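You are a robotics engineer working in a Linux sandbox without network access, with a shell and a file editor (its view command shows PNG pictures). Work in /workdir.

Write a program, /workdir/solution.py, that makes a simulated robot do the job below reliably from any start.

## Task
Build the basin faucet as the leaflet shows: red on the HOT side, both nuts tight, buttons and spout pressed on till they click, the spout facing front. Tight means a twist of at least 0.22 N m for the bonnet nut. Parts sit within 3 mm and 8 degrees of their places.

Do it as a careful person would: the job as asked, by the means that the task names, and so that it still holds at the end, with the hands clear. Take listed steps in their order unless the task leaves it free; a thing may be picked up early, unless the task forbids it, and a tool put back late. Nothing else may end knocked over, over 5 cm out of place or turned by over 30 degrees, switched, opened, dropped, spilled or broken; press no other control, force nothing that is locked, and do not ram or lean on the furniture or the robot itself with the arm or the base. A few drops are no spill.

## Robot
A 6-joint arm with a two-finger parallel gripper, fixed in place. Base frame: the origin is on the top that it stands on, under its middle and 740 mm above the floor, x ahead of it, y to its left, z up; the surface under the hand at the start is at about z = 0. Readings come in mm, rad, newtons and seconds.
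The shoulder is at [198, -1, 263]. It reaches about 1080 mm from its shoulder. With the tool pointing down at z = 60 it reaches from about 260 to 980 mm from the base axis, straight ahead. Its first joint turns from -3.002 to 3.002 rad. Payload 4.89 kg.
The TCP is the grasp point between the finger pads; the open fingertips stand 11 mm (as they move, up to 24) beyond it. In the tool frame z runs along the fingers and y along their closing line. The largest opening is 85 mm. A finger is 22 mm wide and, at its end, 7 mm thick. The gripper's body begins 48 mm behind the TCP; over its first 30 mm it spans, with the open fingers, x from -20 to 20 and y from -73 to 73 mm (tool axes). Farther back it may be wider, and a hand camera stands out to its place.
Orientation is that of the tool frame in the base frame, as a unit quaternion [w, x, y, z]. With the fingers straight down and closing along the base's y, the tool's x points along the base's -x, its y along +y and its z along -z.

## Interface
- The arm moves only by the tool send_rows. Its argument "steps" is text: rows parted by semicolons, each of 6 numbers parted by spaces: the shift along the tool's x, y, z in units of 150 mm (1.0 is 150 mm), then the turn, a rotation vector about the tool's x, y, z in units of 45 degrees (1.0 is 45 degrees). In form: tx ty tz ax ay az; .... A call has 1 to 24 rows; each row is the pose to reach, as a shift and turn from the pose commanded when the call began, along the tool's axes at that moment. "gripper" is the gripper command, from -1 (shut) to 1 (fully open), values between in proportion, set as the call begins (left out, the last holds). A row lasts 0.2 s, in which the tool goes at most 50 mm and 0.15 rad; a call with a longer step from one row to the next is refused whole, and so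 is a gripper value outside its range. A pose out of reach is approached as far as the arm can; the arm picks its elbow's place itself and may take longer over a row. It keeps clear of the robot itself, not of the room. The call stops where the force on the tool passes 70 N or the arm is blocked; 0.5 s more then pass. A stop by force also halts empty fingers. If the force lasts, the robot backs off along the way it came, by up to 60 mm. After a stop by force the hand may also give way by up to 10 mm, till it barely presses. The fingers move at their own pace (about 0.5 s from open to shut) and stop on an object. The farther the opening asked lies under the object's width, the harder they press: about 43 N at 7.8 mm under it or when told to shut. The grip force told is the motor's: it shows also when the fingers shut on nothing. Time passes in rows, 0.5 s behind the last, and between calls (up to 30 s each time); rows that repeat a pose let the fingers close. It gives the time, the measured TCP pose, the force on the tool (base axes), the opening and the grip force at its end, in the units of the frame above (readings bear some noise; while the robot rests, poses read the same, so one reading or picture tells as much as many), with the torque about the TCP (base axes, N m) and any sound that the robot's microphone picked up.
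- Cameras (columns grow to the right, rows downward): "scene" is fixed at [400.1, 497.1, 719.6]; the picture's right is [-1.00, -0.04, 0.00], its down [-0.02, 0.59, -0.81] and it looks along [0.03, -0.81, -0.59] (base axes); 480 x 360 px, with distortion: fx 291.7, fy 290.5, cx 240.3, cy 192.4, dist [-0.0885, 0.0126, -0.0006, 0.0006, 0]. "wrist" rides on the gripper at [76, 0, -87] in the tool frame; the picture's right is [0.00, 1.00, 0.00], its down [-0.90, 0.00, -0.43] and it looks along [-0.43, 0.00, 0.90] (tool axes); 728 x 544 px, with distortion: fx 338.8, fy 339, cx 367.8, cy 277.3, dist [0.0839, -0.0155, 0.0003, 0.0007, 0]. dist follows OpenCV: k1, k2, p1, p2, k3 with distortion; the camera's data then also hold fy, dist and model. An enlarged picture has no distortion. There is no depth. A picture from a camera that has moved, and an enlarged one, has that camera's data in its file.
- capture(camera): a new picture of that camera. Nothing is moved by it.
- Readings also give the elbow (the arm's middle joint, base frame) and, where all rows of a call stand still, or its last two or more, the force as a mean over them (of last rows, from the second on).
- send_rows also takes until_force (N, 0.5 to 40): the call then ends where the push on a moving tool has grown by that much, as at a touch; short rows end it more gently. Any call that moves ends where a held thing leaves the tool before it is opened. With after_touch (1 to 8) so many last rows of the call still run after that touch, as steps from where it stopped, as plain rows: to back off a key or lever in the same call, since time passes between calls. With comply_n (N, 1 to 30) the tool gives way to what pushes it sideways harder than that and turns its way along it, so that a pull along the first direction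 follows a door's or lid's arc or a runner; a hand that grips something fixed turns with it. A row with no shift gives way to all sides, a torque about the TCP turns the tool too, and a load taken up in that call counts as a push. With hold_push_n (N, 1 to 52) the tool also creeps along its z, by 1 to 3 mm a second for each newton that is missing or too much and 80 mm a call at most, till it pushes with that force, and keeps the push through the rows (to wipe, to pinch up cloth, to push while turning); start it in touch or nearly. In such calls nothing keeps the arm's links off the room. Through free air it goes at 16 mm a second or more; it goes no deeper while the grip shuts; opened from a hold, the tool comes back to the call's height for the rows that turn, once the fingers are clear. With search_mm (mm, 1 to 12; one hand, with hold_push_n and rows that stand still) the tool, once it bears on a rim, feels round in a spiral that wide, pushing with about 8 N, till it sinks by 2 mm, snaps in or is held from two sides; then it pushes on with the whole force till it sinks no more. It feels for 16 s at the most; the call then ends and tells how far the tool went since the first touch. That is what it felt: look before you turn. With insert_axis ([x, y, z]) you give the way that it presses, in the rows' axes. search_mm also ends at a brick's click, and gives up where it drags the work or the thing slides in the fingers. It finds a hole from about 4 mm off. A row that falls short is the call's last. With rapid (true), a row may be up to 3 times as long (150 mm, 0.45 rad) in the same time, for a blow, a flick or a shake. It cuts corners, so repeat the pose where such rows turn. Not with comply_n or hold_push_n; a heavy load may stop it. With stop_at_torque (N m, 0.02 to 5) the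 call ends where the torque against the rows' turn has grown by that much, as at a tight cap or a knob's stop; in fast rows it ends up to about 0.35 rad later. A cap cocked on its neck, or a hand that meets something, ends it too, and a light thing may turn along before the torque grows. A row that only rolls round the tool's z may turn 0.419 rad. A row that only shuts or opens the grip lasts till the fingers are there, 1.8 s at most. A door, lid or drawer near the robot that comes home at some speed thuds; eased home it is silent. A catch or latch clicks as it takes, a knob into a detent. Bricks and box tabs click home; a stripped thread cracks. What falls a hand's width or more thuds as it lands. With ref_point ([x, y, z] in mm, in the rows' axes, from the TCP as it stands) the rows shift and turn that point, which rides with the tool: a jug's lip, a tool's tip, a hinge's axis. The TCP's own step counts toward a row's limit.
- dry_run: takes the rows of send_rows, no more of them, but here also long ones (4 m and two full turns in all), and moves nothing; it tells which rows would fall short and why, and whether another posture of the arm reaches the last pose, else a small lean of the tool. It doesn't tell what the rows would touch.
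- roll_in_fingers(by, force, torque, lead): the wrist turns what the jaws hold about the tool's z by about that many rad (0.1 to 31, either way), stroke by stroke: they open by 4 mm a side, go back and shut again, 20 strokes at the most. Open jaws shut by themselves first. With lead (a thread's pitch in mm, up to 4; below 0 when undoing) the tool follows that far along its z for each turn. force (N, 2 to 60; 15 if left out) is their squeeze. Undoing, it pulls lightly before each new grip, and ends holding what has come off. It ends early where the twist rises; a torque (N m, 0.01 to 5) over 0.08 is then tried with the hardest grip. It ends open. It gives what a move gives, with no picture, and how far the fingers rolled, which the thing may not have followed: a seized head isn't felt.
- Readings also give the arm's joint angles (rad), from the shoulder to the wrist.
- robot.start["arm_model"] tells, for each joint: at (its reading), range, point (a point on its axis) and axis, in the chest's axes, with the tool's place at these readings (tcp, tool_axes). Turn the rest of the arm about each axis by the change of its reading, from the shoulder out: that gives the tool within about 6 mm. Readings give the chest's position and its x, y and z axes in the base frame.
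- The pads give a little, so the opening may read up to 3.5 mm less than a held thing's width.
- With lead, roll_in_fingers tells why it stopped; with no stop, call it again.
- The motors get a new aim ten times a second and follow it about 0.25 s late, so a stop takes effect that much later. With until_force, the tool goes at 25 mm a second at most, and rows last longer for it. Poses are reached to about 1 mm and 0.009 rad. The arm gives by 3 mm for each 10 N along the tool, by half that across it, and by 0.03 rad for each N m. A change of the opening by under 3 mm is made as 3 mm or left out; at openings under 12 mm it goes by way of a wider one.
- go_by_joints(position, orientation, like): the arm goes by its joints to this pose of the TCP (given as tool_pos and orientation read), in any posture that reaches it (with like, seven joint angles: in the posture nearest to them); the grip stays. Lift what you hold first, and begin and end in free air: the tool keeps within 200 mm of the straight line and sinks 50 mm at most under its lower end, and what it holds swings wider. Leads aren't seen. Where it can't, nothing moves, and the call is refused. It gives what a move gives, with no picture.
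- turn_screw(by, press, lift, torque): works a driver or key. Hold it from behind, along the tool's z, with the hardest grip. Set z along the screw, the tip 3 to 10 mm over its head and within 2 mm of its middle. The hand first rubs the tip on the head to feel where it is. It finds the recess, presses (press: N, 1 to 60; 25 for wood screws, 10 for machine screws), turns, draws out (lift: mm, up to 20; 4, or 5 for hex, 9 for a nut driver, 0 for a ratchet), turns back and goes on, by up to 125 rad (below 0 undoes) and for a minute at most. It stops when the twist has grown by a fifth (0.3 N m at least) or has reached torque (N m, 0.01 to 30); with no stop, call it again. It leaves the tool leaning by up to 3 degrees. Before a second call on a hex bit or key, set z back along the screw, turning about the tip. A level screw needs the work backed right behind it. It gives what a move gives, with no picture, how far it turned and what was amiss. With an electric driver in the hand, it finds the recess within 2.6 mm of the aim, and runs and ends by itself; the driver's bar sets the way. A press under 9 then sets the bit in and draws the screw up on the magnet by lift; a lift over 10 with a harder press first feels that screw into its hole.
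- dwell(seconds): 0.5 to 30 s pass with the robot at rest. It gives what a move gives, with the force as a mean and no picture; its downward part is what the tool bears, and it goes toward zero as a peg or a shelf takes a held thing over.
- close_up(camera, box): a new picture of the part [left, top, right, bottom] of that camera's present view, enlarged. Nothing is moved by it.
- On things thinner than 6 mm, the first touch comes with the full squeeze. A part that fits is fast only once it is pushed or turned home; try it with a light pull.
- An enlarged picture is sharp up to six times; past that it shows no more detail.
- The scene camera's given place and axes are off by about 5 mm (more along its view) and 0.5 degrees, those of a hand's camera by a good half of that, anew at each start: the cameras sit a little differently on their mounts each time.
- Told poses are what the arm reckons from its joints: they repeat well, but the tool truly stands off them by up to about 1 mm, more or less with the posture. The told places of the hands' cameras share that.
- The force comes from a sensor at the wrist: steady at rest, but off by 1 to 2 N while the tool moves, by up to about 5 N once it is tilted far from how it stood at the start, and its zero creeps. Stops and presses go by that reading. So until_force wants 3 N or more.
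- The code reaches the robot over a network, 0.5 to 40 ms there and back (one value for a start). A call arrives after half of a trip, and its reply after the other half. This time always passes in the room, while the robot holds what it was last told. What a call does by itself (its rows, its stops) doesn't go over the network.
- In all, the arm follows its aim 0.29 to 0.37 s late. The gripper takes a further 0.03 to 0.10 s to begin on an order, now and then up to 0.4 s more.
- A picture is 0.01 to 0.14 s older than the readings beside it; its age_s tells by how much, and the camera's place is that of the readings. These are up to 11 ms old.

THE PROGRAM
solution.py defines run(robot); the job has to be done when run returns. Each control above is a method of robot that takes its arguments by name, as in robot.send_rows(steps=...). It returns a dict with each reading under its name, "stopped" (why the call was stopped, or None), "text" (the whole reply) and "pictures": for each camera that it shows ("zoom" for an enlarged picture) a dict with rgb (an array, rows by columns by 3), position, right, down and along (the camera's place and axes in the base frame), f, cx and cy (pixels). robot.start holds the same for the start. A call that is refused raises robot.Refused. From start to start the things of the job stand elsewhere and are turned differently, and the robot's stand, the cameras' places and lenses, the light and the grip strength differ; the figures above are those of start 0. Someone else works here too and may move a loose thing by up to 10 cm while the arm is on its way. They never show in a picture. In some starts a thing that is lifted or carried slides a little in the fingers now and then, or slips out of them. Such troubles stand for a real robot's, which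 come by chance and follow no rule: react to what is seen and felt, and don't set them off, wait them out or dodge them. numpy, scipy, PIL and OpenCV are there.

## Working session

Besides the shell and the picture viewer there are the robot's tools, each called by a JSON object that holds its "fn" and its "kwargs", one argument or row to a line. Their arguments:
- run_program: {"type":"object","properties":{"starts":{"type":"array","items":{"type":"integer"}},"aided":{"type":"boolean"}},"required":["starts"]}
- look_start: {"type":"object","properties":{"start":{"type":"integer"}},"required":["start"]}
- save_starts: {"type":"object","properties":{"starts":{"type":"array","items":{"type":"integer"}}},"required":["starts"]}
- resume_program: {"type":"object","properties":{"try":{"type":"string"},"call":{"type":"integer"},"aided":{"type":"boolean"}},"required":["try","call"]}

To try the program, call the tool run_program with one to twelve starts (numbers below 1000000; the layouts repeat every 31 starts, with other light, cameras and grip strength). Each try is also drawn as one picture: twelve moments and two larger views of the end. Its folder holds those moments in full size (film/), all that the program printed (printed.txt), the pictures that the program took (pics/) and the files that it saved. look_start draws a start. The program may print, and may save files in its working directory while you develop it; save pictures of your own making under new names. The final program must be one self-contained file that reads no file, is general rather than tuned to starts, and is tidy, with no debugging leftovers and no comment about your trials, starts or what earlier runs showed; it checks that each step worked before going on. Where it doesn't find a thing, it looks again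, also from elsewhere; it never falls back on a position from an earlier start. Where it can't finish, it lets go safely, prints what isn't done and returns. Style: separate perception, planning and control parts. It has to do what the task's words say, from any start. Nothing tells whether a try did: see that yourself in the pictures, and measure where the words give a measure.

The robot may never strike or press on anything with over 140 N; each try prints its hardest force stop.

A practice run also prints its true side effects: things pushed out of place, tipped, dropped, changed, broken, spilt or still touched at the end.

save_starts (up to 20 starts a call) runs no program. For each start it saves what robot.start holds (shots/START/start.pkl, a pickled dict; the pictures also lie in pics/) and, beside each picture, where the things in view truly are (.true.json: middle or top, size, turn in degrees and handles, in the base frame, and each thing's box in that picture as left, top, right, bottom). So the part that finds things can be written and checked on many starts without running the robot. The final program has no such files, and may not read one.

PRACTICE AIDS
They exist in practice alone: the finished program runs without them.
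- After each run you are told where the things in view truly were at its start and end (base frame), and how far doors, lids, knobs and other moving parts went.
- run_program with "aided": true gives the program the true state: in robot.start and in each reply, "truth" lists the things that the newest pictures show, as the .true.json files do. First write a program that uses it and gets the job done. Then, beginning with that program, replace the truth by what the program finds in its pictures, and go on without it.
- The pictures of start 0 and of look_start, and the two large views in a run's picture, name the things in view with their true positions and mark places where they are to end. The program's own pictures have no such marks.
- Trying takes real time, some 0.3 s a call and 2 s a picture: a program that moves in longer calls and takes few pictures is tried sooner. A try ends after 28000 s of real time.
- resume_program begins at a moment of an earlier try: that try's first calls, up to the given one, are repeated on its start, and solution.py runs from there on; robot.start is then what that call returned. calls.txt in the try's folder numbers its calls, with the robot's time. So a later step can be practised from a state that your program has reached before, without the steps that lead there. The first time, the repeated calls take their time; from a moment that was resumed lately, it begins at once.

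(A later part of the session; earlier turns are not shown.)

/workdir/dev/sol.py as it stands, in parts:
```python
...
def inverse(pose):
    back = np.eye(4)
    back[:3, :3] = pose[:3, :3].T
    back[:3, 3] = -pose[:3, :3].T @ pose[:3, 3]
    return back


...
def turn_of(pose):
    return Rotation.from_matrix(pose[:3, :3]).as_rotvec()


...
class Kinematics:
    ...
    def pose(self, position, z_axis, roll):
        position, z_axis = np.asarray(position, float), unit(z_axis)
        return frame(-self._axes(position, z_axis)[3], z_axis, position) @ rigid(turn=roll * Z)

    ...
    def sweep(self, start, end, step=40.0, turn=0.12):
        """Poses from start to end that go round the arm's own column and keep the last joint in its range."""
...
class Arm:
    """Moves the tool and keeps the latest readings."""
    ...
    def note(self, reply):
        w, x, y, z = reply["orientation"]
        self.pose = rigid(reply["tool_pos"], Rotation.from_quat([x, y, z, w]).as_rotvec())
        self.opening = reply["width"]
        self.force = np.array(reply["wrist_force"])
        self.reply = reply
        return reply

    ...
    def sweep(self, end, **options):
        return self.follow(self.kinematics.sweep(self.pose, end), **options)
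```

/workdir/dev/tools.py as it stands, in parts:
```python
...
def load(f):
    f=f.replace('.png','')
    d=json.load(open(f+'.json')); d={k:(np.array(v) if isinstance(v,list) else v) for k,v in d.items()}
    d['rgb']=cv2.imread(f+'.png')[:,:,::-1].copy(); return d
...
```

```bash
cd /workdir && cat src/35_fit.py src/50_kinematics.py src/70_arm.py
```

```text
# =====================================================================================================================
# Perception: fitting models to pictures
# =====================================================================================================================

FINE_SCALE = 6.0


def drawn_outline(view, shape, pose):
    """The outline points that show, in the shape's frame, with their pixels and the outline's normals there."""
    points, tangents = shape.outline(carry(inverse(pose), view.eye))
    pixels = view.project(carry(pose, points))
    along = unit(view.project(carry(pose, points + 0.1 * tangents)) - pixels)
    return points, pixels, along[:, ::-1] * [1, -1]


def patches(image, pixels, reach):
    """The squares of an image round these pixels."""
    size = 2 * reach + 1
    squares = np.lib.stride_tricks.sliding_window_view(np.pad(image, size), (size, size))
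    columns, rows = (np.clip(pixels.round().astype(int) + size - reach, 0, np.array(squares.shape[1::-1]) - 1)).T
    return squares[rows, columns]


def likeness(window, shape, pose, reach):
    """How well edges and colours match the shape, for each shift of its image by up to so many pixels, and which
    share of it shows."""
    _, pixels, normals = drawn_outline(window, shape, pose)
    directions = np.round(np.arctan2(normals[:, 1], normals[:, 0]) / np.pi * DIRECTIONS).astype(int) % DIRECTIONS
    edges = sum(patches(window.edges[k] * window.clear, pixels[directions == k], reach).sum(0) for k in set(directions))
    shown = patches(window.clear, pixels, reach).sum(0)
    points, areas, materials = shape.face(carry(inverse(pose), window.eye))
    pixels, colours, weight = window.project(carry(pose, points)), 1.0, 0.0
    for material in set(materials) - {"any"}:
        chosen = materials == material
        right, seen = (np.tensordot(areas[chosen], patches(image, pixels[chosen], reach), 1)
                       for image in (window.materials[material] * window.clear, window.clear))
        share = np.sqrt(areas[chosen].sum())
        colours, weight = colours * ((right + 0.5) / (seen + 1.0)) ** (share / 50), weight + share / 50
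    return edges / np.maximum(shown, 0.6 * len(normals)) * colours ** (1 / weight), shown / len(normals)


def slide(window, shape, pose, reach):
    """Shifts a pose by up to so many mm across the line of sight to where it fits best, and returns the score and
    that pose, at its former height."""
    middle = carry(pose, shape.middle)
    span = max(1, round(reach * window.scale_at(middle)))
    scores = likeness(window, shape, pose, span)[0]
    row, column = np.unravel_index(scores.argmax(), scores.shape)
    spot = window.on_level(window.project(middle) + [column - span, row - span], middle[2])[0]
    return float(scores.max()), shifted(pose, spot - middle)


@dataclass
class Matches:
    """Outline points of a shape and the edges found for them in one view."""
    view: View
    points: np.ndarray
    pixels: np.ndarray
    normals: np.ndarray
    weights: np.ndarray
    scale: float

    def misses(self, pose, camera=None):
        return ((self.view.project(carry(pose, self.points), camera) - self.pixels) * self.normals).sum(1) / self.scale


def match_edges(view, shape, pose, reach):
    points, pixels, normals = drawn_outline(view, shape, pose)
    scale = view.scale_at(carry(pose, shape.middle))
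    shown = view.shows(carry(pose, points)) if len(points) else np.zeros(0, bool)
    points, pixels, normals = points[shown], pixels[shown], normals[shown]
    if not len(points):
        return Matches(view, points, pixels, normals, np.zeros(0), scale)
    span = max(2.0, reach * scale)
    steps = np.arange(-round(2 * span) - 2, round(2 * span) + 3) / 2
    across = pixels[:, None] + steps[:, None] * normals[:, None]
    colours = sum(sample(view.smooth, across + side * normals[:, None, ::-1] * [1, -1]) for side in (-1.5, 0, 1.5)) / 3
    change = colours[:, 2:] - colours[:, :-2]
    slope = np.linalg.norm(change - 0.3 * change.mean(2, keepdims=True), axis=2) / (colours.mean((1, 2))[:, None] + 25)
    before, here, after = slope[:, :-2], slope[:, 1:-1], slope[:, 2:]
    merit = np.sqrt(here) * np.exp(-0.7 * (steps[2:-2] / span) ** 2) * (here >= before) * (here > after)
    best = np.arange(len(points)), merit.argmax(1)
    offset = steps[2:-2][best[1]] + np.clip(
        0.25 * (after[best] - before[best]) / (2 * here[best] - before[best] - after[best] + 1e-9), -0.25, 0.25)
    weights = ramp(here[best], 0.008, 0.04) * (merit[best] > 0)
    return Matches(view, points, pixels + offset[:, None] * normals, normals, weights, scale)


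def robust_fit(misses, weights, spreads, tolerance):
    """Gauss-Newton from zero for parameters that are expected within these spreads; outliers lose their weight."""
    scaled, nudges = np.zeros(len(spreads)), 1e-4 * np.eye(len(spreads))
    miss = misses(scaled)
    slopes = np.column_stack([(misses(nudge * spreads) - miss) / 1e-4 for nudge in nudges])
    for _ in range(6):
        trust = weights / (1 + (miss / tolerance) ** 2) ** 2 / (3 * tolerance) ** 2
        scaled -= np.linalg.solve(slopes.T @ (trust[:, None] * slopes) + np.eye(len(spreads)),
                                  slopes.T @ (trust * miss) + scaled)
        miss = misses(scaled * spreads)
    return scaled * spreads


def refine(views, shape, pose, spreads, reach=1.5, pivot=None):
    """Fits a pose to the edges. It may shift and turn about the pivot's axes, each by about its spread. Returns
    the share of the outline that was found, and the pose."""
    pivot = rigid(carry(pose, shape.middle)) if pivot is None else pivot
    spreads = np.array(spreads, float)
    for step in (reach, reach, reach / 2, min(reach / 3, 0.5), 0.35):
        matches = [match_edges(view, shape, pose, step) for view in views]
        weights = np.concatenate([found.weights for found in matches])
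        if weights.sum() < 5:
            return 0.0, pose
        local = inverse(pivot) @ pose

        def moved(change):
            return pivot @ rigid(change[:3], change[3:]) @ local

        def misses(change):
            return np.concatenate([found.misses(moved(change)) for found in matches])

        change = robust_fit(misses, weights, spreads, 0.4 * step)
        pose = moved(change)
    close = max(0.25, 0.7 / min(found.scale for found in matches))
    return float((weights * (np.abs(misses(change)) < close)).mean()), pose


def adjust_camera(views, body):
    """Fits the body's pose together with a correction of the hand camera's mounting to views from several sides."""
    mount = np.eye(4)
    singles = []
    for view in views:
        middle = carry(body, BODY.middle)
        rough = max((slide(view.window(middle, 110, 1.3), BODY, body @ rigid(turn=angle * Z), 16)
                     for angle in np.radians([-4, -2, 0, 2, 4])), key=lambda found: found[0])[1]
        singles.append(refine([view], BODY, rough, (3, 3, 5, 0.01, 0.01, 0.03), 2.0)[1])
    spreads = np.array([4, 4, 4, 0.01, 0.01, 0.01, 10, 10, 0.5, 0.002, 0.002, 0.05])
    for reach, tolerance in ((0.6, 5.0), (0.6, 0.4), (0.5, 0.25)):
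        matches = [match_edges(view, BODY, single, reach) for view, single in zip(views, singles)]

        def misses(change):
            pose = body @ rigid(change[6:9], change[9:])
            return np.concatenate([found.misses(pose, found.view.pose @ mount @ rigid(change[:3], change[3:6]))
                                   for found in matches])

        change = robust_fit(misses, np.concatenate([found.weights for found in matches]), spreads, tolerance)
        error = float(np.median(np.abs(misses(change))))
        mount, body = mount @ rigid(change[:3], change[3:6]), body @ rigid(change[6:9], change[9:])
    return error, mount, body


# =====================================================================================================================
# Planning: what the arm can reach
# =====================================================================================================================


class Kinematics:
    """Closed-form inverse kinematics of the arm in its elbow-up posture."""

    def __init__(self, start):
        model = start["arm_model"]
        points = np.array(model["point"]) + start["chest position"]
        side = np.array(model["axis"][1])
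        outward = -np.array(model["axis"][5])
        in_plane = points - np.outer(points @ side, side)
        self.shoulder = points[0]
        self.upper_arm = np.linalg.norm(in_plane[3] - in_plane[1])
        self.forearm = np.linalg.norm(in_plane[4] - in_plane[3])
        self.aside = (points[6] - points[0]) @ side
        self.wrist = (points[6] - points[5]) @ outward
        self.tool = np.linalg.norm(np.array(model["tcp"]) + start["chest position"] - points[5] - self.wrist * outward)
        self.most_roll = model["range"][6][1] - 0.08

    def _axes(self, position, z_axis):
        """The wrist's middle, the arm's heading, its sideways axis and the axis of its fifth joint."""
        middle = position - self.tool * z_axis
        out = middle - self.shoulder
        bearing = heading(out) - np.arcsin(min(1.0, self.aside / max(np.hypot(*out[:2]), 1.0)))
        side = level(bearing + np.pi / 2)
        return middle, level(bearing), side, unit(np.cross(z_axis, side))

    def roll(self, tool):
        """The last joint's angle at this pose."""
        fifth = self._axes(tool[:3, 3], tool[:3, 2])[3]
        return float(np.arctan2(fifth @ tool[:3, 1], -fifth @ tool[:3, 0]))

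    def pose(self, position, z_axis, roll):
        position, z_axis = np.asarray(position, float), unit(z_axis)
        return frame(-self._axes(position, z_axis)[3], z_axis, position) @ rigid(turn=roll * Z)

    def links(self, tool):
        """The elbow, the forearm's end, the wrist's two joints and how far the arm could still stretch."""
        middle, ahead, side, fifth = self._axes(tool[:3, 3], tool[:3, 2])
        joint = middle - self.wrist * fifth
        out, up = (joint - self.shoulder) @ ahead, joint[2] - self.shoulder[2]
        span = np.hypot(out, up)
        bend = np.arccos(np.clip((span ** 2 + self.upper_arm ** 2 - self.forearm ** 2) / (2 * span * self.upper_arm), -1, 1))
        lean = np.arctan2(out, up) - bend
        elbow = self.shoulder + self.upper_arm * (np.sin(lean) * ahead + np.cos(lean) * Z)
        return np.array([elbow, joint - self.aside * side, joint, middle]), self.upper_arm + self.forearm - span

    def reaches(self, tool, spare=12.0):
        points, stretch = self.links(tool)
        from_axis = min(np.hypot(*(point - self.shoulder)[:2]) for point in (points[3], tool[:3, 3] - 60 * tool[:3, 2]))
        upright = abs(self._axes(tool[:3, 3], tool[:3, 2])[2] @ tool[:3, 2]) < 0.93
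        return stretch > spare and from_axis > 195 and upright and abs(self.roll(tool)) < self.most_roll

    def within_reach(self, tool):
        """The nearest pose on the same bearing that the arm reaches with ease."""
        out = unit((tool[:3, 3] - self.shoulder) * [1, 1, 0])
        distance = (tool[:3, 3] - self.shoulder) @ out
        tool = shifted(tool, max(0.0, 260 - distance) * out)
        while self.links(tool)[1] < 30:
            tool = shifted(tool, -10 * out)
        return self.pose(tool[:3, 3], tool[:3, 2], np.clip(self.roll(tool), 0.05 - self.most_roll, self.most_roll - 0.05))

    def sweep(self, start, end, step=40.0, turn=0.12):
        """Poses from start to end that go round the arm's own column and keep the last joint in its range."""
        first, last = ((pose[:3, 3] - self.shoulder) for pose in (start, end))
        swing = wrap(heading(last) - heading(first))
        rolls = self.roll(start), self.roll(end)
        fine = []
        for share in np.linspace(0, 1, 61):
            radius = (1 - share) * np.hypot(*first[:2]) + share * np.hypot(*last[:2])
            height = (1 - share) * first[2] + share * last[2]
            fine.append(self.pose(self.shoulder + radius * level(heading(first) + share * swing) + height * Z,
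                                  (1 - share) * start[:3, 2] + share * end[:3, 2], (1 - share) * rolls[0] + share * rolls[1]))
        return paced(fine, step, turn)


def paced(poses, step, turn):
    """Evenly spaced poses along a way, without its first one, each at most one step and one turn from the last."""
    strides = [max(np.linalg.norm(b[:3, 3] - a[:3, 3]) / step, np.linalg.norm(turn_of(inverse(a) @ b)) / turn, 1e-9)
               for a, b in zip(poses, poses[1:])]
    run = np.r_[0, np.cumsum(strides)]
    stops = np.interp(np.linspace(0, run[-1], int(np.ceil(run[-1])) + 1)[1:], run, np.arange(len(poses)))
    legs = np.minimum(stops.astype(int), len(poses) - 2)
    return [blend(poses[leg], poses[leg + 1], stop - leg) for leg, stop in zip(legs, stops)]


def pointing_down(position, facing):
    """The tool pose with the fingers straight down and the hand camera looking along this heading."""
    return frame(-level(facing), -Z, position)


# =====================================================================================================================
# Control: the arm and the gripper
# =====================================================================================================================

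MOST_OPENING = 85.0


class Arm:
    """Moves the tool and keeps the latest readings."""

    def __init__(self, robot):
        self.robot = robot
        self.kinematics = Kinematics(robot.start)
        self.note(robot.start)

    def note(self, reply):
        w, x, y, z = reply["orientation"]
        self.pose = rigid(reply["tool_pos"], Rotation.from_quat([x, y, z, w]).as_rotvec())
        self.opening = reply["width"]
        self.force = np.array(reply["wrist_force"])
        self.reply = reply
        return reply

    def rows(self, poses, **options):
        """One call through these poses."""
        steps = [inverse(self.pose) @ pose for pose in poses]
        text = "; ".join(" ".join(f"{value:.5f}" for value in (*step[:3, 3] / 150, *turn_of(step) / (np.pi / 4)))
                         for step in steps)
        return self.note(self.robot.send_rows(steps=text, **options))

    def follow(self, poses, **options):
        """Goes through the poses; tells whether nothing stopped it."""
        for first in range(0, len(poses), 20):
            if self.rows(poses[first:first + 20], **options)["stopped"]:
                return False
        return True

    def line(self, end, step=35.0, turn=0.12, **options):
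        return self.follow(paced([self.pose, end], step, turn), **options)

    def sweep(self, end, **options):
        return self.follow(self.kinematics.sweep(self.pose, end), **options)
```

```bash
cd /workdir && cat dev/mk.sh dev/collect.py dev/vis.py dev/tools.py dev/mont.py; cat shots/0/pics/*scene*.true.json | head -80
```

```text
#!/bin/bash
# usage: mk.sh [extra file]  -> builds lib (dev/sol.py) and solution.py
cd /workdir; cat src/[0-8]*.py > dev/sol.py; [ -f src/90_run.py ] && cat src/90_run.py >> dev/sol.py
cp dev/sol.py solution.py
for f in "$@"; do cat $f >> solution.py; done
python3 -c "import ast;ast.parse(open('/workdir/solution.py').read())"
import pickle
def run(robot):
    arm = Arm(robot); kin = arm.kinematics
    log = []
    def keep(tag, pic):
        log.append((tag, {k: v for k, v in arm.reply.items() if k not in ('pictures', 'truth')}, {k: v for k, v in pic.items()}))
        return pic
    truth = {}
    def learn(r):
        for t in r.get('truth', []): truth[(t['name'], tuple(t['centre']))] = t
    learn(robot.start)
    sv = View.of(robot.start['pictures']['scene']); sv.learn_table_colour(np.array([-0.13,-0.26,4.9]))
    wide0 = robot.start['pictures']['wrist']
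    mount = inverse(arm.pose) @ View.of(wide0).pose
    def wide(tag):
        r = robot.capture(camera='wrist'); learn(r)
        v = View.of(keep(tag, r['pictures']['wrist'])); v.learn_table_colour(sv.table_colour); return v
    def zoom(tag, point, radius):
        v = View.of(wide0); v.pose = arm.pose @ mount
        c = v.project(point); h = max(radius * v.scale_at(point) * 1.1, 45)
        box = [max(0, c[0]-h*4/3), max(0, c[1]-h), min(728, c[0]+h*4/3), min(544, c[1]+h)]
        r = robot.close_up(camera='wrist', box=[float(b) for b in box]); learn(r)
        return keep(tag, r['pictures']['zoom'])
    def go(p):
        p = kin.within_reach(p); ok = arm.sweep(p)
        e = inverse(p) @ arm.pose
        print('go', ok, arm.reply['stopped'], e[:3,3].round(1), turn_of(e).round(3), round(kin.roll(arm.pose)-arm.reply['joint angles'][6],3))
    g = body_guesses([sv])[0]
    arm.line(shifted(arm.pose, (360-arm.pose[2,3])*Z))
    f = heading(g[:3,3]-kin.shoulder)
    go(pointing_down(g[:3,3] + 360*Z + 20*level(f), f))
    body = find_body(wide('body'), g[:3,3])
    print(body)
    c = body[:3,3]
    for z, d, roll in ((360, 0, 0.0), (230, 0, 0.0), (230, 0, 2.1), (230, 0, -2.1), (300, 90, -1.0), (300, -90, 1.0)):
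        go(kin.pose(carry(body, [d,0,z]), -Z, roll)); zoom('calib', c+60*Z, 90)
    back = heading(body[:3,1])
    for x, y in ((-230, -170), (-230, 130), (230, 130), (230, -170)):
        go(pointing_down(carry(body, [x,y,360]), back)); wide('survey')
    for t in list(truth.values()):
        p = np.array(t['centre'])
        if t['name'] in ('leaflet',): continue
        go(pointing_down([p[0], p[1], 240], back)); zoom(('part', t), p, max(t['size'])/2+15)
    pickle.dump((log, list(truth.values()), robot.start['arm_model']), open('log.pkl', 'wb'))
import sys,pickle,time,json,glob; sys.path.insert(0,'/workdir/dev')
from sol import *
np.set_printoptions(suppress=True,linewidth=200,precision=3)
def toolpose(r):
    w,x,y,z=r['orientation']; return rigid(r['tool_pos'],Rotation.from_quat([x,y,z,w]).as_rotvec())
def draw(view,items,gain=1.0):
    m=np.ascontiguousarray(np.clip(view.rgb*gain*(0.5+0.5*view.clear[...,None]),0,255).astype(np.uint8)[:,:,::-1])
    for it in items:
        shape,pose=it[:2]; col=it[2] if len(it)>2 else (255,0,255)
        _,px,_=drawn_outline(view,shape,pose)
        for p in px: cv2.circle(m,tuple(np.round(p*16).astype(int)),10,col,-1,cv2.LINE_AA,4)
    return m
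def grid(ims,cols,out='/workdir/v/a.png'):
    h=max(m.shape[0] for m in ims); w=max(m.shape[1] for m in ims)
    ims=[np.pad(m,((0,h-m.shape[0]+2),(0,w-m.shape[1]+2),(0,0))) for m in ims]
    while len(ims)%cols: ims.append(ims[0]*0)
    cv2.imwrite(out,np.vstack([np.hstack(ims[r:r+cols]) for r in range(0,len(ims),cols)]))
def label(m,t): cv2.putText(m,t,(2,12),0,0.42,(0,0,0),3);cv2.putText(m,t,(2,12),0,0.42,(0,255,255),1); return m
DEF=np.array([-0.13,-0.26,4.9])
import sys; sys.path.insert(0,'/workdir/dev')
from base import *
def load(f):
    f=f.replace('.png','')
    d=json.load(open(f+'.json')); d={k:(np.array(v) if isinstance(v,list) else v) for k,v in d.items()}
    d['rgb']=cv2.imread(f+'.png')[:,:,::-1].copy(); return d
def rect(pic,o,u,v,ur,vr,s=10,grid=5,lab=10):
    o,u,v=[np.array(a,float) for a in (o,u,v)]
    us=np.arange(ur[0],ur[1],1/s); vs=np.arange(vr[1],vr[0],-1/s)
    U,V=np.meshgrid(us,vs); P=o+U[...,None]*u+V[...,None]*v
    q=project(pic,P.reshape(-1,3)).reshape(*U.shape,2).astype(np.float32)
    m=cv2.remap(pic['rgb'],q[...,0],q[...,1],cv2.INTER_CUBIC)[:,:,::-1].copy()
    g=m.copy()
    if grid:
      for a in range(int(np.ceil(ur[0]/grid))*grid,int(ur[1])+1,grid):
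        x=int(round((a-ur[0])*s)); cv2.line(g,(x,0),(x,m.shape[0]),(255,255,255),1)
        if a%lab==0: cv2.putText(m,str(a),(x+1,12),0,0.4,(0,255,255),1);cv2.putText(g,str(a),(x+1,12),0,0.4,(0,255,255),1)
      for a in range(int(np.ceil(vr[0]/grid))*grid,int(vr[1])+1,grid):
        y=int(round((vr[1]-a)*s)); cv2.line(g,(0,y),(m.shape[1],y),(255,255,255),1)
        if a%lab==0: cv2.putText(m,str(a),(1,y-2),0,0.4,(0,255,255),1);cv2.putText(g,str(a),(1,y-2),0,0.4,(0,255,255),1)
    return cv2.addWeighted(m,0.75,g,0.25,0)
def side(pic,c,ur,vr,s=10,**k):
    d=np.array(c[:2])-pic['position'][:2]; d/=np.linalg.norm(d)
    return rect(pic,[c[0],c[1],0],[d[1],-d[0],0],[0,0,1],ur,vr,s,**k)
def hcat(ims):
    h=max(m.shape[0] for m in ims)
    return np.hstack([np.pad(m,((0,h-m.shape[0]),(0,4),(0,0))) for m in ims])
def vcat(ims):
    w=max(m.shape[1] for m in ims)
    return np.vstack([np.pad(m,((0,4),(0,w-m.shape[1]),(0,0))) for m in ims])
def ray(pic,uv):
    uv=np.atleast_2d(np.array(uv,float))
    x=(uv[:,0]-pic['cx'])/pic['f']; y=(uv[:,1]-pic['cy'])/pic.get('fy',pic['f'])
    return x[:,None]*pic['right']+y[:,None]*pic['down']+pic['along']
def tri(obs):
    A=np.zeros((3,3));b=np.zeros(3)
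    for pic,uv in obs:
        d=ray(pic,uv)[0]; d/=np.linalg.norm(d); M=np.eye(3)-np.outer(d,d); A+=M; b+=M@pic['position']
    return np.linalg.solve(A,b)
def unmont(x,y,W=660):
    # montage px (rotated) -> original px
    s=728/W
    return (727-(x%W)*s, 542-(y%495)*s)
import sys,cv2,numpy as np
def mont(files,out,cols=3,w=660,rot=False):
    ims=[]
    for f in files:
        m=cv2.imread(f) if isinstance(f,str) else f
        h=int(w*0.75)
        s=min(w/m.shape[1],h/m.shape[0])
        m=cv2.resize(m,None,fx=s,fy=s,interpolation=cv2.INTER_AREA if s<1 else cv2.INTER_CUBIC)
        if rot: m=m[::-1,::-1]
        c=np.zeros((h,w,3),np.uint8); c[:m.shape[0],:m.shape[1]]=m[:h,:w]
        if isinstance(f,str): cv2.putText(c,'/'.join(f.split('/')[-3::2]),(4,16),0,0.5,(0,255,255),1)
        ims.append(c)
    while len(ims)%cols: ims.append(ims[0]*0)
    cv2.imwrite(out,np.vstack([np.hstack(ims[r:r+cols]) for r in range(0,len(ims),cols)]))
if __name__=='__main__':
    mont(sys.argv[4:],sys.argv[1],int(sys.argv[2]),abs(int(sys.argv[3])),int(sys.argv[3])<0)
{"time_s": 0.0, "things": [{"name": "valve cartridge", "centre": [609.0, -323.0, 38.0], "size": [25.0, 25.0, 74.0], "yaw": 36.0, "tilt": 7, "foot_top_z": [-1.0, 76.0], "box": [185, 200, 193, 212]}, {"name": "trim cover", "centre": [640.0, -164.0, 17.0], "size": [45.0, 45.0, 34.0], "yaw": 74.0, "tilt": 0, "foot_top_z": [0.0, 34.0], "box": [164, 237, 179, 253]}, {"name": "cross handle", "centre": [332.0, -367.0, 9.0], "size": [57.0, 57.0, 18.0], "yaw": -95.0, "tilt": 0, "foot_top_z": [0.0, 18.0], "box": [257, 203, 271, 214]}, {"name": "valve cartridge", "centre": [869.0, -200.0, 37.0], "size": [25.0, 25.0, 74.0], "yaw": -72.0, "tilt": 0, "foot_top_z": [0.0, 74.0], "box": [103, 221, 113, 239]}, {"name": "trim cover", "centre":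 [438.0, -461.0, 17.0], "size": [45.0, 45.0, 34.0], "yaw": 66.0, "tilt": 0, "foot_top_z": [0.0, 34.0], "box": [231, 187, 242, 198]}, {"name": "cross handle", "centre": [604.0, -389.0, 9.0], "size": [57.0, 57.0, 18.0], "yaw": 7.0, "tilt": 0, "foot_top_z": [0.0, 18.0], "box": [186, 198, 201, 209]}, {"name": "spout seal", "centre": [718.0, -347.0, 5.0], "size": [25.0, 25.0, 9.0], "yaw": -136.0, "tilt": 0, "foot_top_z": [0.0, 9.0], "box": [159, 208, 165, 213]}, {"name": "lift rod", "centre": [872.0, -306.0, 63.0], "size": [13.0, 13.0, 118.0], "yaw": 155.0, "tilt": 2, "foot_top_z": [4.0, 122.0], "box": [110, 190, 119, 213]}, {"name": "bonnet nut", "centre": [708.0, -75.0, 7.0], "size": [36.0, 36.0, 14.0], "yaw": 42.0, "tilt": 0, "foot_top_z": [0.0, 14.0], "box": [138, 261, 151, 273]}, {"name": "index button", "centre": [288.0, -469.0, 8.0], "size": [18.0, 18.0, 15.0], "yaw": 112.0, "tilt": 0, "foot_top_z": [0.0, 15.0]}, {"name": "bonnet nut", "centre": [841.0, -130.0, 7.0], "size": [36.0, 36.0, 14.0], "yaw": -161.0, "tilt": 0, "foot_top_z": [0.0, 14.0], "box": [103, 246, 116, 258]}, {"name": "index button", "centre": [470.0, -374.0, 8.0], "size": [18.0, 18.0, 15.0], "yaw": 136.0, "tilt": 0, "foot_top_z": [0.0, 15.0]}, {"name": "swan spout", "centre": [806.0, -321.0, 98.0], "size": [25.0, 102.0, 154.0], "yaw": -25.0, "tilt": 3, "foot_top_z": [18.0, 178.0], "box": [121, 174, 143, 220]}]}
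```

View /workdir/start0/pics/000_scene.png

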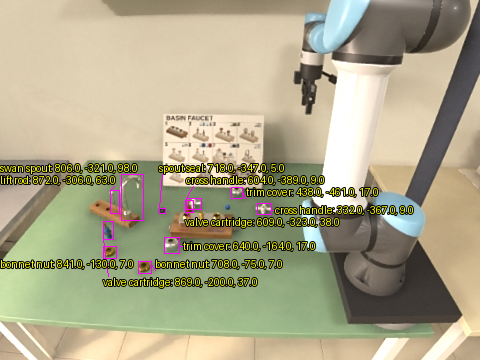

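```bash
cd /workdir && ls v runs/*; ls runs/006_start7/pics | head -80
```

```text
runs/003_start7:
pics

runs/004_start7:
calls.txt
film
film.png
pics
printed.txt
solution.py

runs/005_start7:
calls.txt
film
film.png
pics
printed.txt
solution.py

runs/006_start7:
calls.txt
film
film.png
log.pkl
pics
printed.txt
solution.py

runs/007_start31:
calls.txt
film
film.png
log.pkl
pics
printed.txt
solution.py

runs/007_start47:
calls.txt
film
film.png
log.pkl
pics
printed.txt
solution.py

runs/008_start31:
calls.txt
film
film.png
log.pkl
pics
printed.txt
solution.py

v:
a.png
b.png
sc0.png
sc1.png
sc2.png
000_scene.json
000_scene.png
000_wrist.json
000_wrist.png
005_zoom.json
005_zoom.png
006_wrist.json
006_wrist.png
008_zoom.json
008_zoom.png
009_wrist.json
009_wrist.png
011_zoom.json
011_zoom.png
012_wrist.json
012_wrist.png
014_zoom.json
014_zoom.png
015_wrist.json
015_wrist.png
018_zoom.json
018_zoom.png
019_zoom.json
019_zoom.png
```

```bash
cd /workdir && ls runs/004_start7/pics runs/005_start7/pics | tr '\n' ' '; python3 dev/mont.py v/a.png 4 400 runs/004_start7/pics/*zoom.png
```

```text
runs/004_start7/pics: 000_scene.json 000_scene.png 000_wrist.json 000_wrist.png 002_wrist.json 002_wrist.png 003_zoom.json 003_zoom.png 004_zoom.json 004_zoom.png 005_zoom.json 005_zoom.png 006_zoom.json 006_zoom.png 007_zoom.json 007_zoom.png 008_zoom.json 008_zoom.png 009_zoom.json 009_zoom.png 010_zoom.json 010_zoom.png 011_zoom.json 011_zoom.png  runs/005_start7/pics: 000_scene.json 000_scene.png 000_wrist.json 000_wrist.png 005_zoom.json 005_zoom.png 010_zoom.json 010_zoom.png 015_zoom.json 015_zoom.png 020_zoom.json 020_zoom.png 024_zoom.json 024_zoom.png 029_zoom.json 029_zoom.png 034_zoom.json 034_zoom.png 040_zoom.json 040_zoom.png 044_zoom.json 044_zoom.png 049_zoom.json 049_zoom.png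 054_zoom.json 054_zoom.png 059_zoom.json 059_zoom.png 064_zoom.json 064_zoom.png 069_zoom.json 069_zoom.png 073_zoom.json 073_zoom.png 
```

View /workdir/v/a.png

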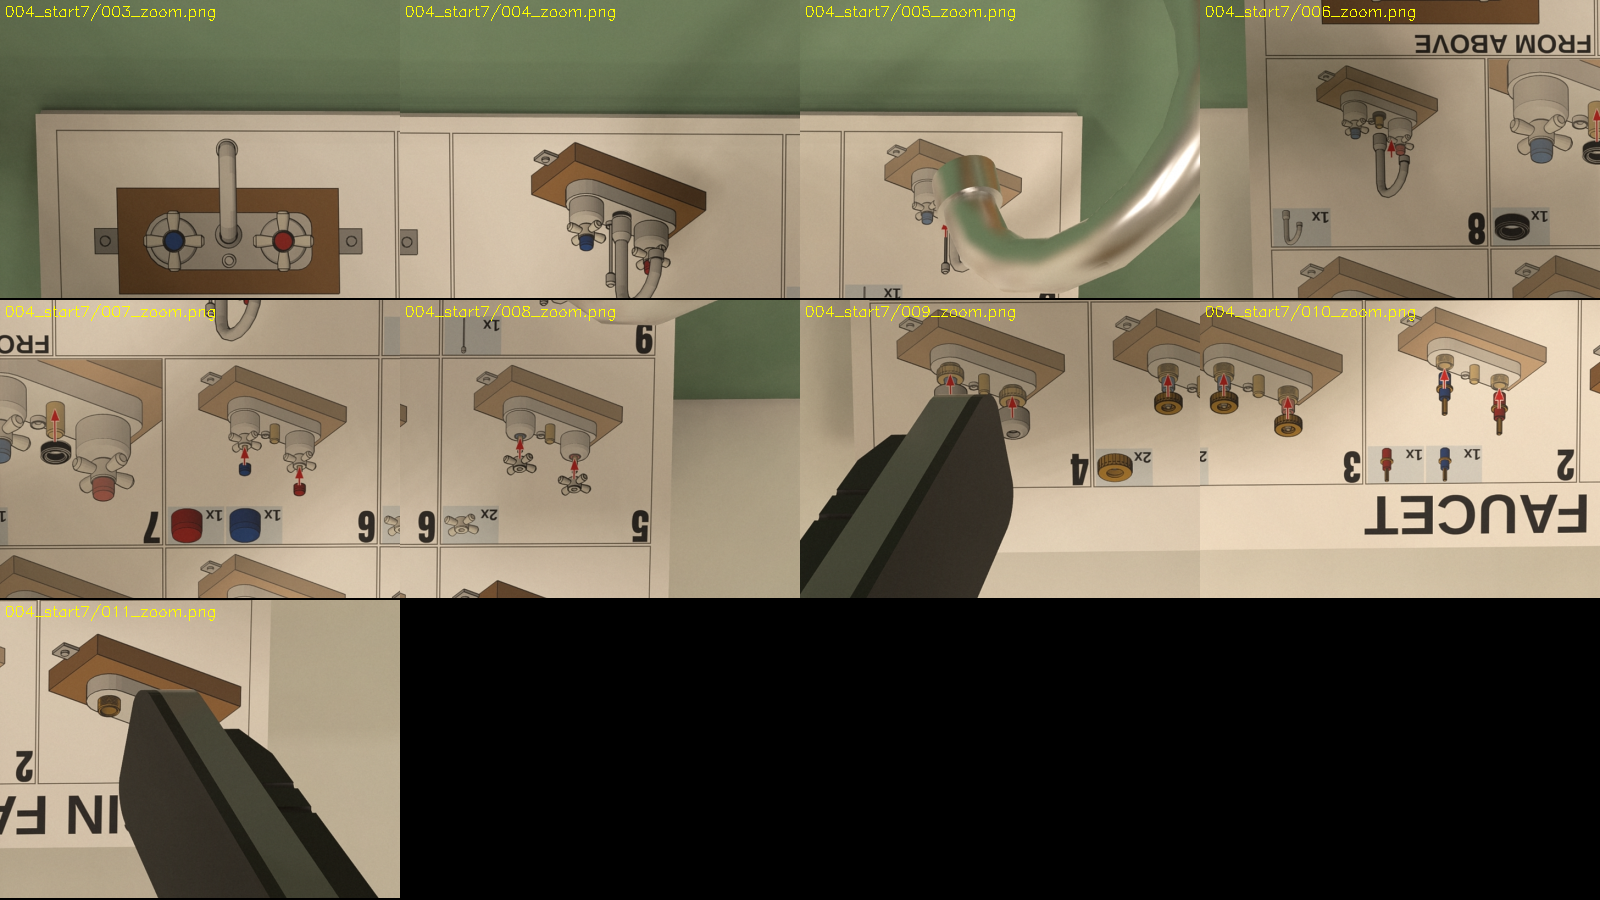

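```bash
cd /workdir && cat dev/t1.py; head -30 runs/008_start31/calls.txt; cat runs/008_start31/printed.txt | head -70; python3 - <<'E'
import json,glob
d=json.load(open(glob.glob('shots/7/pics/*scene*.true.json')[0]))
for t in d['things']: print(t['name'],t['centre'],t['yaw'],t['tilt'])
E
```

```text
import pickle
np.set_printoptions(suppress=True,linewidth=200,precision=3)
def run(robot):
    arm = Arm(robot); kin = arm.kinematics
    log = []
    def zoom():
        r = robot.close_up(camera='wrist', box=[208, 90, 528, 330])
        log.append(({k: v for k, v in arm.reply.items() if k not in ('pictures', 'truth')}, r['pictures']['zoom']))
        return (inverse(arm.pose) @ View.of(r['pictures']['zoom']).pose)[:3,3].round(2)
    def err(tag, p, pic=True):
        print(tag, (arm.pose[:3,3]-p[:3,3]).round(2), turn_of(arm.pose@inverse(p)).round(4), arm.force, zoom() if pic else '')
    p = kin.pose([549,-258,230], -Z, 0.0)
    arm.sweep(p); err('sweep', p)
    arm.note(robot.dwell(seconds=1)); err('dwell', p)
    arm.note(robot.dwell(seconds=1)); err('dwell', p)
    for i in range(3):
        arm.rows([p]); err('fix', p)
    for d in ([0.3,0,0],[0.3,0,0],[0,0.3,0],[0,0.3,0],[-0.6,-0.6,0],[0,0,-30],[0,0,30]):
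        p = shifted(p, d); arm.line(p); err(f'step {d}', p)
    for roll in (0.7, 1.4, 2.1, 2.8, -0.7, -1.4, -2.1, -2.8):
        p = kin.pose([549,-258,230], -Z, roll)
        arm.sweep(p); err(f'roll {roll}', p, False); arm.rows([p]); err('   fix', p)
    for z in (330, 280, 200):
        p = kin.pose([549,-258,z], -Z, -2.8)
        arm.sweep(p); err(f'z {z}', p, False); arm.rows([p]); err('   fix', p)
    for k in range(4):
        r = arm.note(robot.send_rows(steps='0 0 0 0 0 0')); err('zero', p, False)
    pickle.dump(log, open('log.pkl', 'wb'))
1 2.1 s send_rows
2 2.1 s close_up
3 3.7 s dwell
4 3.7 s close_up
5 5.3 s dwell
6 5.3 s close_up
7 6.2 s send_rows
8 6.2 s close_up
9 7.1 s send_rows
10 7.1 s close_up
11 8.0 s send_rows
12 8.0 s close_up
13 8.9 s send_rows
14 8.9 s close_up
15 9.8 s send_rows
16 9.8 s close_up
17 10.7 s send_rows
18 10.8 s close_up
19 11.6 s send_rows
20 11.7 s close_up
21 12.5 s send_rows
22 12.6 s close_up
23 13.6 s send_rows
24 13.7 s close_up
25 15.4 s send_rows
26 15.4 s close_up
27 17.3 s send_rows
28 19.1 s send_rows
29 19.1 s close_up
30 21.0 s send_rows
sweep [-0.2 -0.2 -0.6] [0.001 0.002 0.   ] [-0.4  0.7  0.4] [ 76.99   0.15 -86.46]
dwell [-0.2 -0.3 -0.4] [0.003 0.001 0.   ] [0.  0.5 0.1] [ 76.92   0.16 -86.7 ]
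dwell [-0.2 -0.3 -0.4] [0.003 0.001 0.   ] [ 0.   0.6 -0.1] [ 76.92   0.16 -86.6 ]
fix [-0.3 -0.2  0.4] [0.003 0.001 0.   ] [ 0.4  0.  -0.1] [ 76.78   0.15 -86.8 ]
fix [-0.1 -0.3 -0.6] [-0.01  -0.003  0.   ] [-0.3  0.8  0.3] [ 76.86  -0.14 -87.25]
fix [0.  0.8 0.3] [0.003 0.003 0.   ] [0.6 0.5 0.1] [ 76.73   0.01 -86.96]
step [0.3, 0, 0] [ 0.4 -0.5  0.3] [ 0.003 -0.003  0.   ] [0.  0.4 0.7] [ 76.97  -0.1  -86.74]
step [0.3, 0, 0] [ 0.3  0.7 -0.8] [ 0.003 -0.003  0.   ] [0.6 0.4 0.3] [ 76.69  -0.12 -86.74]
step [0, 0.3, 0] [ 0.3 -0.6  0.5] [-0.006  0.007  0.   ] [-0.4  1.   0. ] [ 76.68  -0.36 -86.43]
step [0, 0.3, 0] [-0.5  0.1  0.3] [ 0.    -0.004  0.   ] [0.4 0.2 0.2] [ 76.88  -0.05 -86.93]
step [-0.6, -0.6, 0] [-0.4 -0.2 -0.8] [0.003 0.003 0.   ] [0.2 0.2 0.2] [ 76.72   0.15 -86.86]
step [0, 0, -30] [-0.4 -0.2  0.5] [-0.004  0.001  0.   ] [-0.1  0.5  0.3] [ 76.83   0.18 -86.91]
step [0, 0, 30] [ 1.1  0.4 -1.3] [ 0.002 -0.005  0.   ] [0.  0.4 0.1] [ 76.6   -0.12 -86.78]
roll 0.7 [ 0.1 -0.5  0.6] [ 0.001  0.002 -0.003] [0.3 0.6 0.4] 
   fix [-0.7  0.9  0.5] [ 0.001  0.002 -0.003] [ 0.  -0.2  0.4] [ 76.68  -0.34 -86.68]
roll 1.4 [0.  0.2 0.1] [-0.004 -0.     0.006] [0.  0.2 0.2] 
   fix [0.  0.2 0.2] [-0.004 -0.    -0.001] [0.4 0.3 0.2] [ 76.22  -0.46 -86.68]
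roll 2.1 [-0.4 -1.  -0.2] [ 0.004  0.001 -0.   ] [ 0.5 -0.3  0.5] 
   fix [ 1.   0.3 -0.1] [ 0.004  0.001 -0.   ] [0.3 0.6 0. ] [ 76.17  -0.54 -86.55]
roll 2.8 [-0.4 -0.1  0.4] [-0.002  0.002  0.   ] [0.2 0.5 0.2] 
   fix [-0.4 -0.1  0.4] [-0.005 -0.005  0.   ] [0.1 0.3 0. ] [ 76.06   0.14 -86.5 ]
roll -0.7 [-0.1 -0.3 -0.4] [0.004 0.002 0.   ] [0.3 0.8 0.2] 
   fix [-0.1 -0.4  0.4] [ 0.004  0.002 -0.002] [ 0.2  0.8 -0.1] [ 76.42   0.41 -86.84]
roll -1.4 [ 0.3  0.8 -0.1] [-0.006 -0.    -0.005] [ 0.6  0.3 -0.1] 
   fix [-0.1 -0.4  0.1] [ 0.003 -0.003  0.005] [ 0.   0.4 -0.1] [ 76.41   0.25 -86.64]
roll -2.1 [0.1 0.3 0. ] [-0.005  0.003  0.001] [ 0.4  0.5 -0.2] 
   fix [ 0.1  0.3 -0.1] [ 0.006 -0.001 -0.002] [ 0.1  0.3 -0.1] [ 76.2    0.12 -86.83]
roll -2.8 [ 0.3 -0.7 -0.1] [-0.     0.    -0.001] [0.8 0.7 0.1] 
   fix [-0.5  0.7  0. ] [-0.003 -0.001 -0.002] [0.3 0.7 0. ] [ 75.94   0.43 -86.39]
z 330 [-0.1 -0.3  0.1] [-0.003 -0.001 -0.002] [-0.3  0.5  0. ] 
   fix [ 0.  -0.5 -0.1] [ 0.    -0.    -0.002] [-0.2  0.4  0. ] [ 75.62   0.1  -86.9 ]
z 280 [0.4 0.2 0.3] [0.002 0.003 0.006] [0.  0.1 0.4] 
   fix [-0.7  0.7  0.1] [-0.001 -0.006 -0.003] [0.6 0.7 0.1] [ 75.77   0.35 -86.69]
z 200 [ 0.3  0.  -0.4] [0.002 0.003 0.001] [0.1 1.1 0.3] 
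   fix [0.2 0.  0. ] [0.002 0.003 0.006] [0.6 0.5 0. ] [ 76.09   0.45 -86.86]
zero [0.2 0.  0. ] [0.002 0.003 0.006] [0.5 0.6 0. ] 
zero [0.2 0.  0. ] [0.002 0.003 0.006] [0.6 0.4 0. ] 
zero [0.2 0.  0. ] [0.002 0.003 0.006] [ 0.6  0.3 -0.2] 
zero [0.2 0.  0. ] [0.002 0.003 0.006] [0.6 0.5 0. ] 
valve cartridge [813.0, -169.0, 37.0] -164.0 0
trim cover [518.0, -86.0, 17.0] 45.0 0
cross handle [253.0, -316.0, 9.0] -171.0 0
valve cartridge [835.0, -439.0, 37.0] -3.0 0
trim cover [343.0, -266.0, 17.0] 129.0 0
cross handle [278.0, -141.0, 9.0] -83.0 0
spout seal [881.0, 14.0, 5.0] 174.0 0
lift rod [725.0, -292.0, 63.0] 156.0 2
bonnet nut [689.0, -26.0, 7.0] -7.0 0
index button [420.0, -276.0, 8.0] 106.0 0
bonnet nut [731.0, -109.0, 7.0] -131.0 0
index button [478.0, -250.0, 8.0] -161.0 0
swan spout [659.0, -308.0, 98.0] -24.0 3
valve rack [749.0, -302.0, 22.0] 156.0 0
leaflet [526.0, -504.0, 133.0] 179.0 0
```

```bash
cd /workdir && cat > dev/t2.py <<'E'
np.set_printoptions(suppress=True,linewidth=200,precision=4)
def run(robot):
    arm = Arm(robot); kin = arm.kinematics
    p = kin.pose([549,-258,200], -Z, 0.5)
    arm.sweep(p); arm.note(robot.dwell(seconds=1)); p0 = arm.pose.copy()
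    def step(v, n=1):
        v=np.array(v,float)
        arm.note(robot.send_rows(steps='; '.join([' '.join(f'{x:.6f}' for x in (*v[:3]/150, *v[3:]/(np.pi/4)))]*n)))
        e = inverse(p0) @ arm.pose
        return np.r_[e[:3,3].round(2), 1000*turn_of(e)].round(2)
    for name, v, n in (('x',[0.15,0,0,0,0,0],14),('y',[0,0.15,0,0,0,0],12),('z',[0,0,0.2,0,0,0],10),('rx',[0,0,0,0.002,0,0],10),('rz',[0,0,0,0,0,0.002],10),('xback',[-0.15,0,0,0,0,0],14)):
        for k in range(n): print(name, k+1, step(v))
    print(arm.reply['text'])
E
dev/mk.sh dev/t2.py
```

```text
(no output)
```

{"fn": "run_program", "kwargs": {
  "starts": [7]
}}

```text
start 7: the program ran to its end; ended at 60 s after 72 calls; force stops 0; side effects: none; picture: runs/009_start7/film.png
truly, at the start (base frame, mm): valve cartridge middle [813.0, -169.0, 37.0], turned -164.0 degrees; trim cover middle [518.0, -86.0, 17.0], turned 45.0 degrees; cross handle middle [253.0, -316.0, 9.0], turned -171.0 degrees; valve cartridge middle [835.0, -439.0, 37.0], turned -3.0 degrees; trim cover middle [343.0, -266.0, 17.0], turned 129.0 degrees; cross handle middle [278.0, -141.0, 9.0], turned -83.0 degrees; spout seal middle [881.0, 14.0, 5.0], turned 174.0 degrees; lift rod middle [725.0, -292.0, 63.0], turned 156.0 degrees; bonnet nut middle [689.0, -26.0, 7.0], turned -7.0 degrees; index button middle [420.0, -276.0, 8.0], turned 106.0 degrees; bonnet nut middle [731.0, -109.0, 7.0], turned -131.0 degrees; index button middle [478.0, -250.0, 8.0], turned -161.0 degrees; swan spout middle [659.0, -308.0, 98.0], turned -24.0 degrees; valve rack middle [749.0, -302.0, 22.0], turned 156.0 degrees; leaflet middle [526.0, -504.0, 133.0], turned 179.0 degrees
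truly, at the end (base frame, mm): valve cartridge middle [813.0, -169.0, 37.0], turned -164.0 degrees; trim cover middle [518.0, -86.0, 17.0], turned 45.0 degrees; cross handle middle [253.0, -316.0, 9.0], turned -171.0 degrees; valve cartridge middle [835.0, -439.0, 37.0], turned -3.0 degrees; trim cover middle [343.0, -266.0, 17.0], turned 129.0 degrees; cross handle middle [278.0, -141.0, 9.0], turned -83.0 degrees; lift rod middle [725.0, -292.0, 63.0], turned 156.0 degrees; bonnet nut middle [689.0, -26.0, 7.0], turned -7.0 degrees; index button middle [420.0, -276.0, 8.0], turned 106.0 degrees; bonnet nut middle [731.0, -109.0, 7.0], turned -131.0 degrees; index button middle [478.0, -250.0, 8.0], turned -161.0 degrees; swan spout middle [659.0, -308.0, 98.0], turned -24.0 degrees; leaflet middle [526.0, -504.0, 133.0], turned 179.0 degrees; valve rack middle [749.0, -302.0, 22.0], turned 156.0 degrees
 0.    0.    0.  ]
y 8 [ 1.34  0.7  -0.1   0.    0.    0.  ]
y 9 [1.64 1.65 0.3  0.   0.   0.  ]
y 10 [1.64 1.65 0.2  0.   0.   0.  ]
y 11 [1.64 1.65 0.2  0.   0.   0.  ]
y 12 [1.64 1.65 0.2  0.   0.   0.  ]
z 1 [1.64 1.65 0.2  0.   0.   0.  ]
z 2 [1.64 1.65 0.2  0.   0.   0.  ]
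z 3 [1.64 1.65 0.2  0.   0.   0.  ]
z 4 [1.73 1.68 1.3  0.   0.   0.  ]
z 5 [1.73 1.68 1.3  0.   0.   0.  ]
z 6 [1.73 1.68 1.3  0.   0.   0.  ]
z 7 [1.73 1.68 1.3  0.   0.   0.  ]
z 8 [1.73 1.68 1.3  0.   0.   0.  ]
z 9 [1.66 1.87 2.2  0.   0.   0.  ]
z 10 [1.66 1.87 2.2  0.   0.   0.  ]
rx 1 [1.66 1.87 2.2  0.   0.   0.  ]
rx 2 [ 1.72  2.    2.21  8.84 -1.34  8.84]
rx 3 [ 1.63  1.96  2.21  8.84 -1.34  8.84]
rx 4 [ 1.72  2.    2.21  8.84 -1.34  8.84]
rx 5 [ 1.72  2.    2.21  8.84 -1.34  8.84]
rx 6 [ 1.63  1.96  2.21  8.84 -1.34  8.84]
rx 7 [ 1.78  2.13  2.31 15.38 -5.93  8.84]
rx 8 [ 1.69  2.09  2.31 15.38 -5.93  8.84]
rx 9 [ 1.69  2.09  2.31 15.38 -5.93  8.84]
rx 10 [ 1.69  2.09  2.31 15.38 -5.93  8.84]
rz 1 [ 1.69  2.09  2.31 15.38 -5.93  8.84]
rz 2 [ 1.69  2.09  2.31 15.38 -5.93  8.84]
rz 3 [ 1.69  2.09  2.31 15.38 -5.93  8.84]
rz 4 [ 1.69  2.09  2.31 15.38 -5.93  8.84]
rz 5 [ 1.56  2.15  2.21 18.35  1.75 17.22]
rz 6 [ 1.69  2.09  2.31 18.35  1.75 17.22]
rz 7 [ 1.69  2.09  2.31 18.35  1.75 17.22]
rz 8 [ 1.69  2.09  2.31 18.35  1.75 17.22]
rz 9 [ 1.69  2.09  2.31 18.35  1.75 17.22]
rz 10 [ 1.65  2.19  2.31 19.48  3.38 26.05]
xback 1 [ 1.69  2.09  2.31 19.48  3.38 26.05]
xback 2 [ 1.69  2.09  2.31 19.48  3.38 26.05]
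xback 3 [ 1.69  2.09  2.31 19.48  3.38 26.05]
xback 4 [ 1.69  2.09  2.31 19.48  3.38 26.05]
xback 5 [ 0.87  2.01  2.3  19.48  3.38 26.05]
xback 6 [ 0.87  2.01  2.3  19.48  3.38 26.05]
xback 7 [ 0.87  2.01  2.3  19.48  3.38 26.05]
xback 8 [ 0.87  2.01  2.3  19.48  3.38 26.05]
xback 9 [ 0.87  2.01  2.3  19.48  3.38 26.05]
xback 10 [ 0.28  1.27  2.4  19.48  3.38 26.05]
xback 11 [ 0.38  1.3   2.4  19.48  3.38 26.05]
xback 12 [ 0.38  1.3   2.4  19.48  3.38 26.05]
xback 13 [ 0.38  1.3   2.4  19.48  3.38 26.05]
xback 14 [ 0.38  1.3   2.4  19.48  3.38 26.05]
time: 59.8
tool_pos: [549.8, -257.2, 197.8]
orientation: [-0.007, 0.586, 0.811, -0.006]
wrist_force: [0.0, 0.4, 0.3]
moment: [-0.07, 0.0, 0.04]
width: 85.1
gripper_force: 0.1
joint angles: [-0.723, 0.291, 0.0, 1.902, 2.182, 1.585, 0.529]
elbow: [156.1, -76.2, 670.1]
joints allow a turn about the tool's z of: [2.443, -3.491]
chest position: [-0.0, -0.0, 262.9]
chest axes: [[1.0, 0.0, 0.0], [0.0, 1.0, 0.0], [0.0, 0.0, 1.0]]
```

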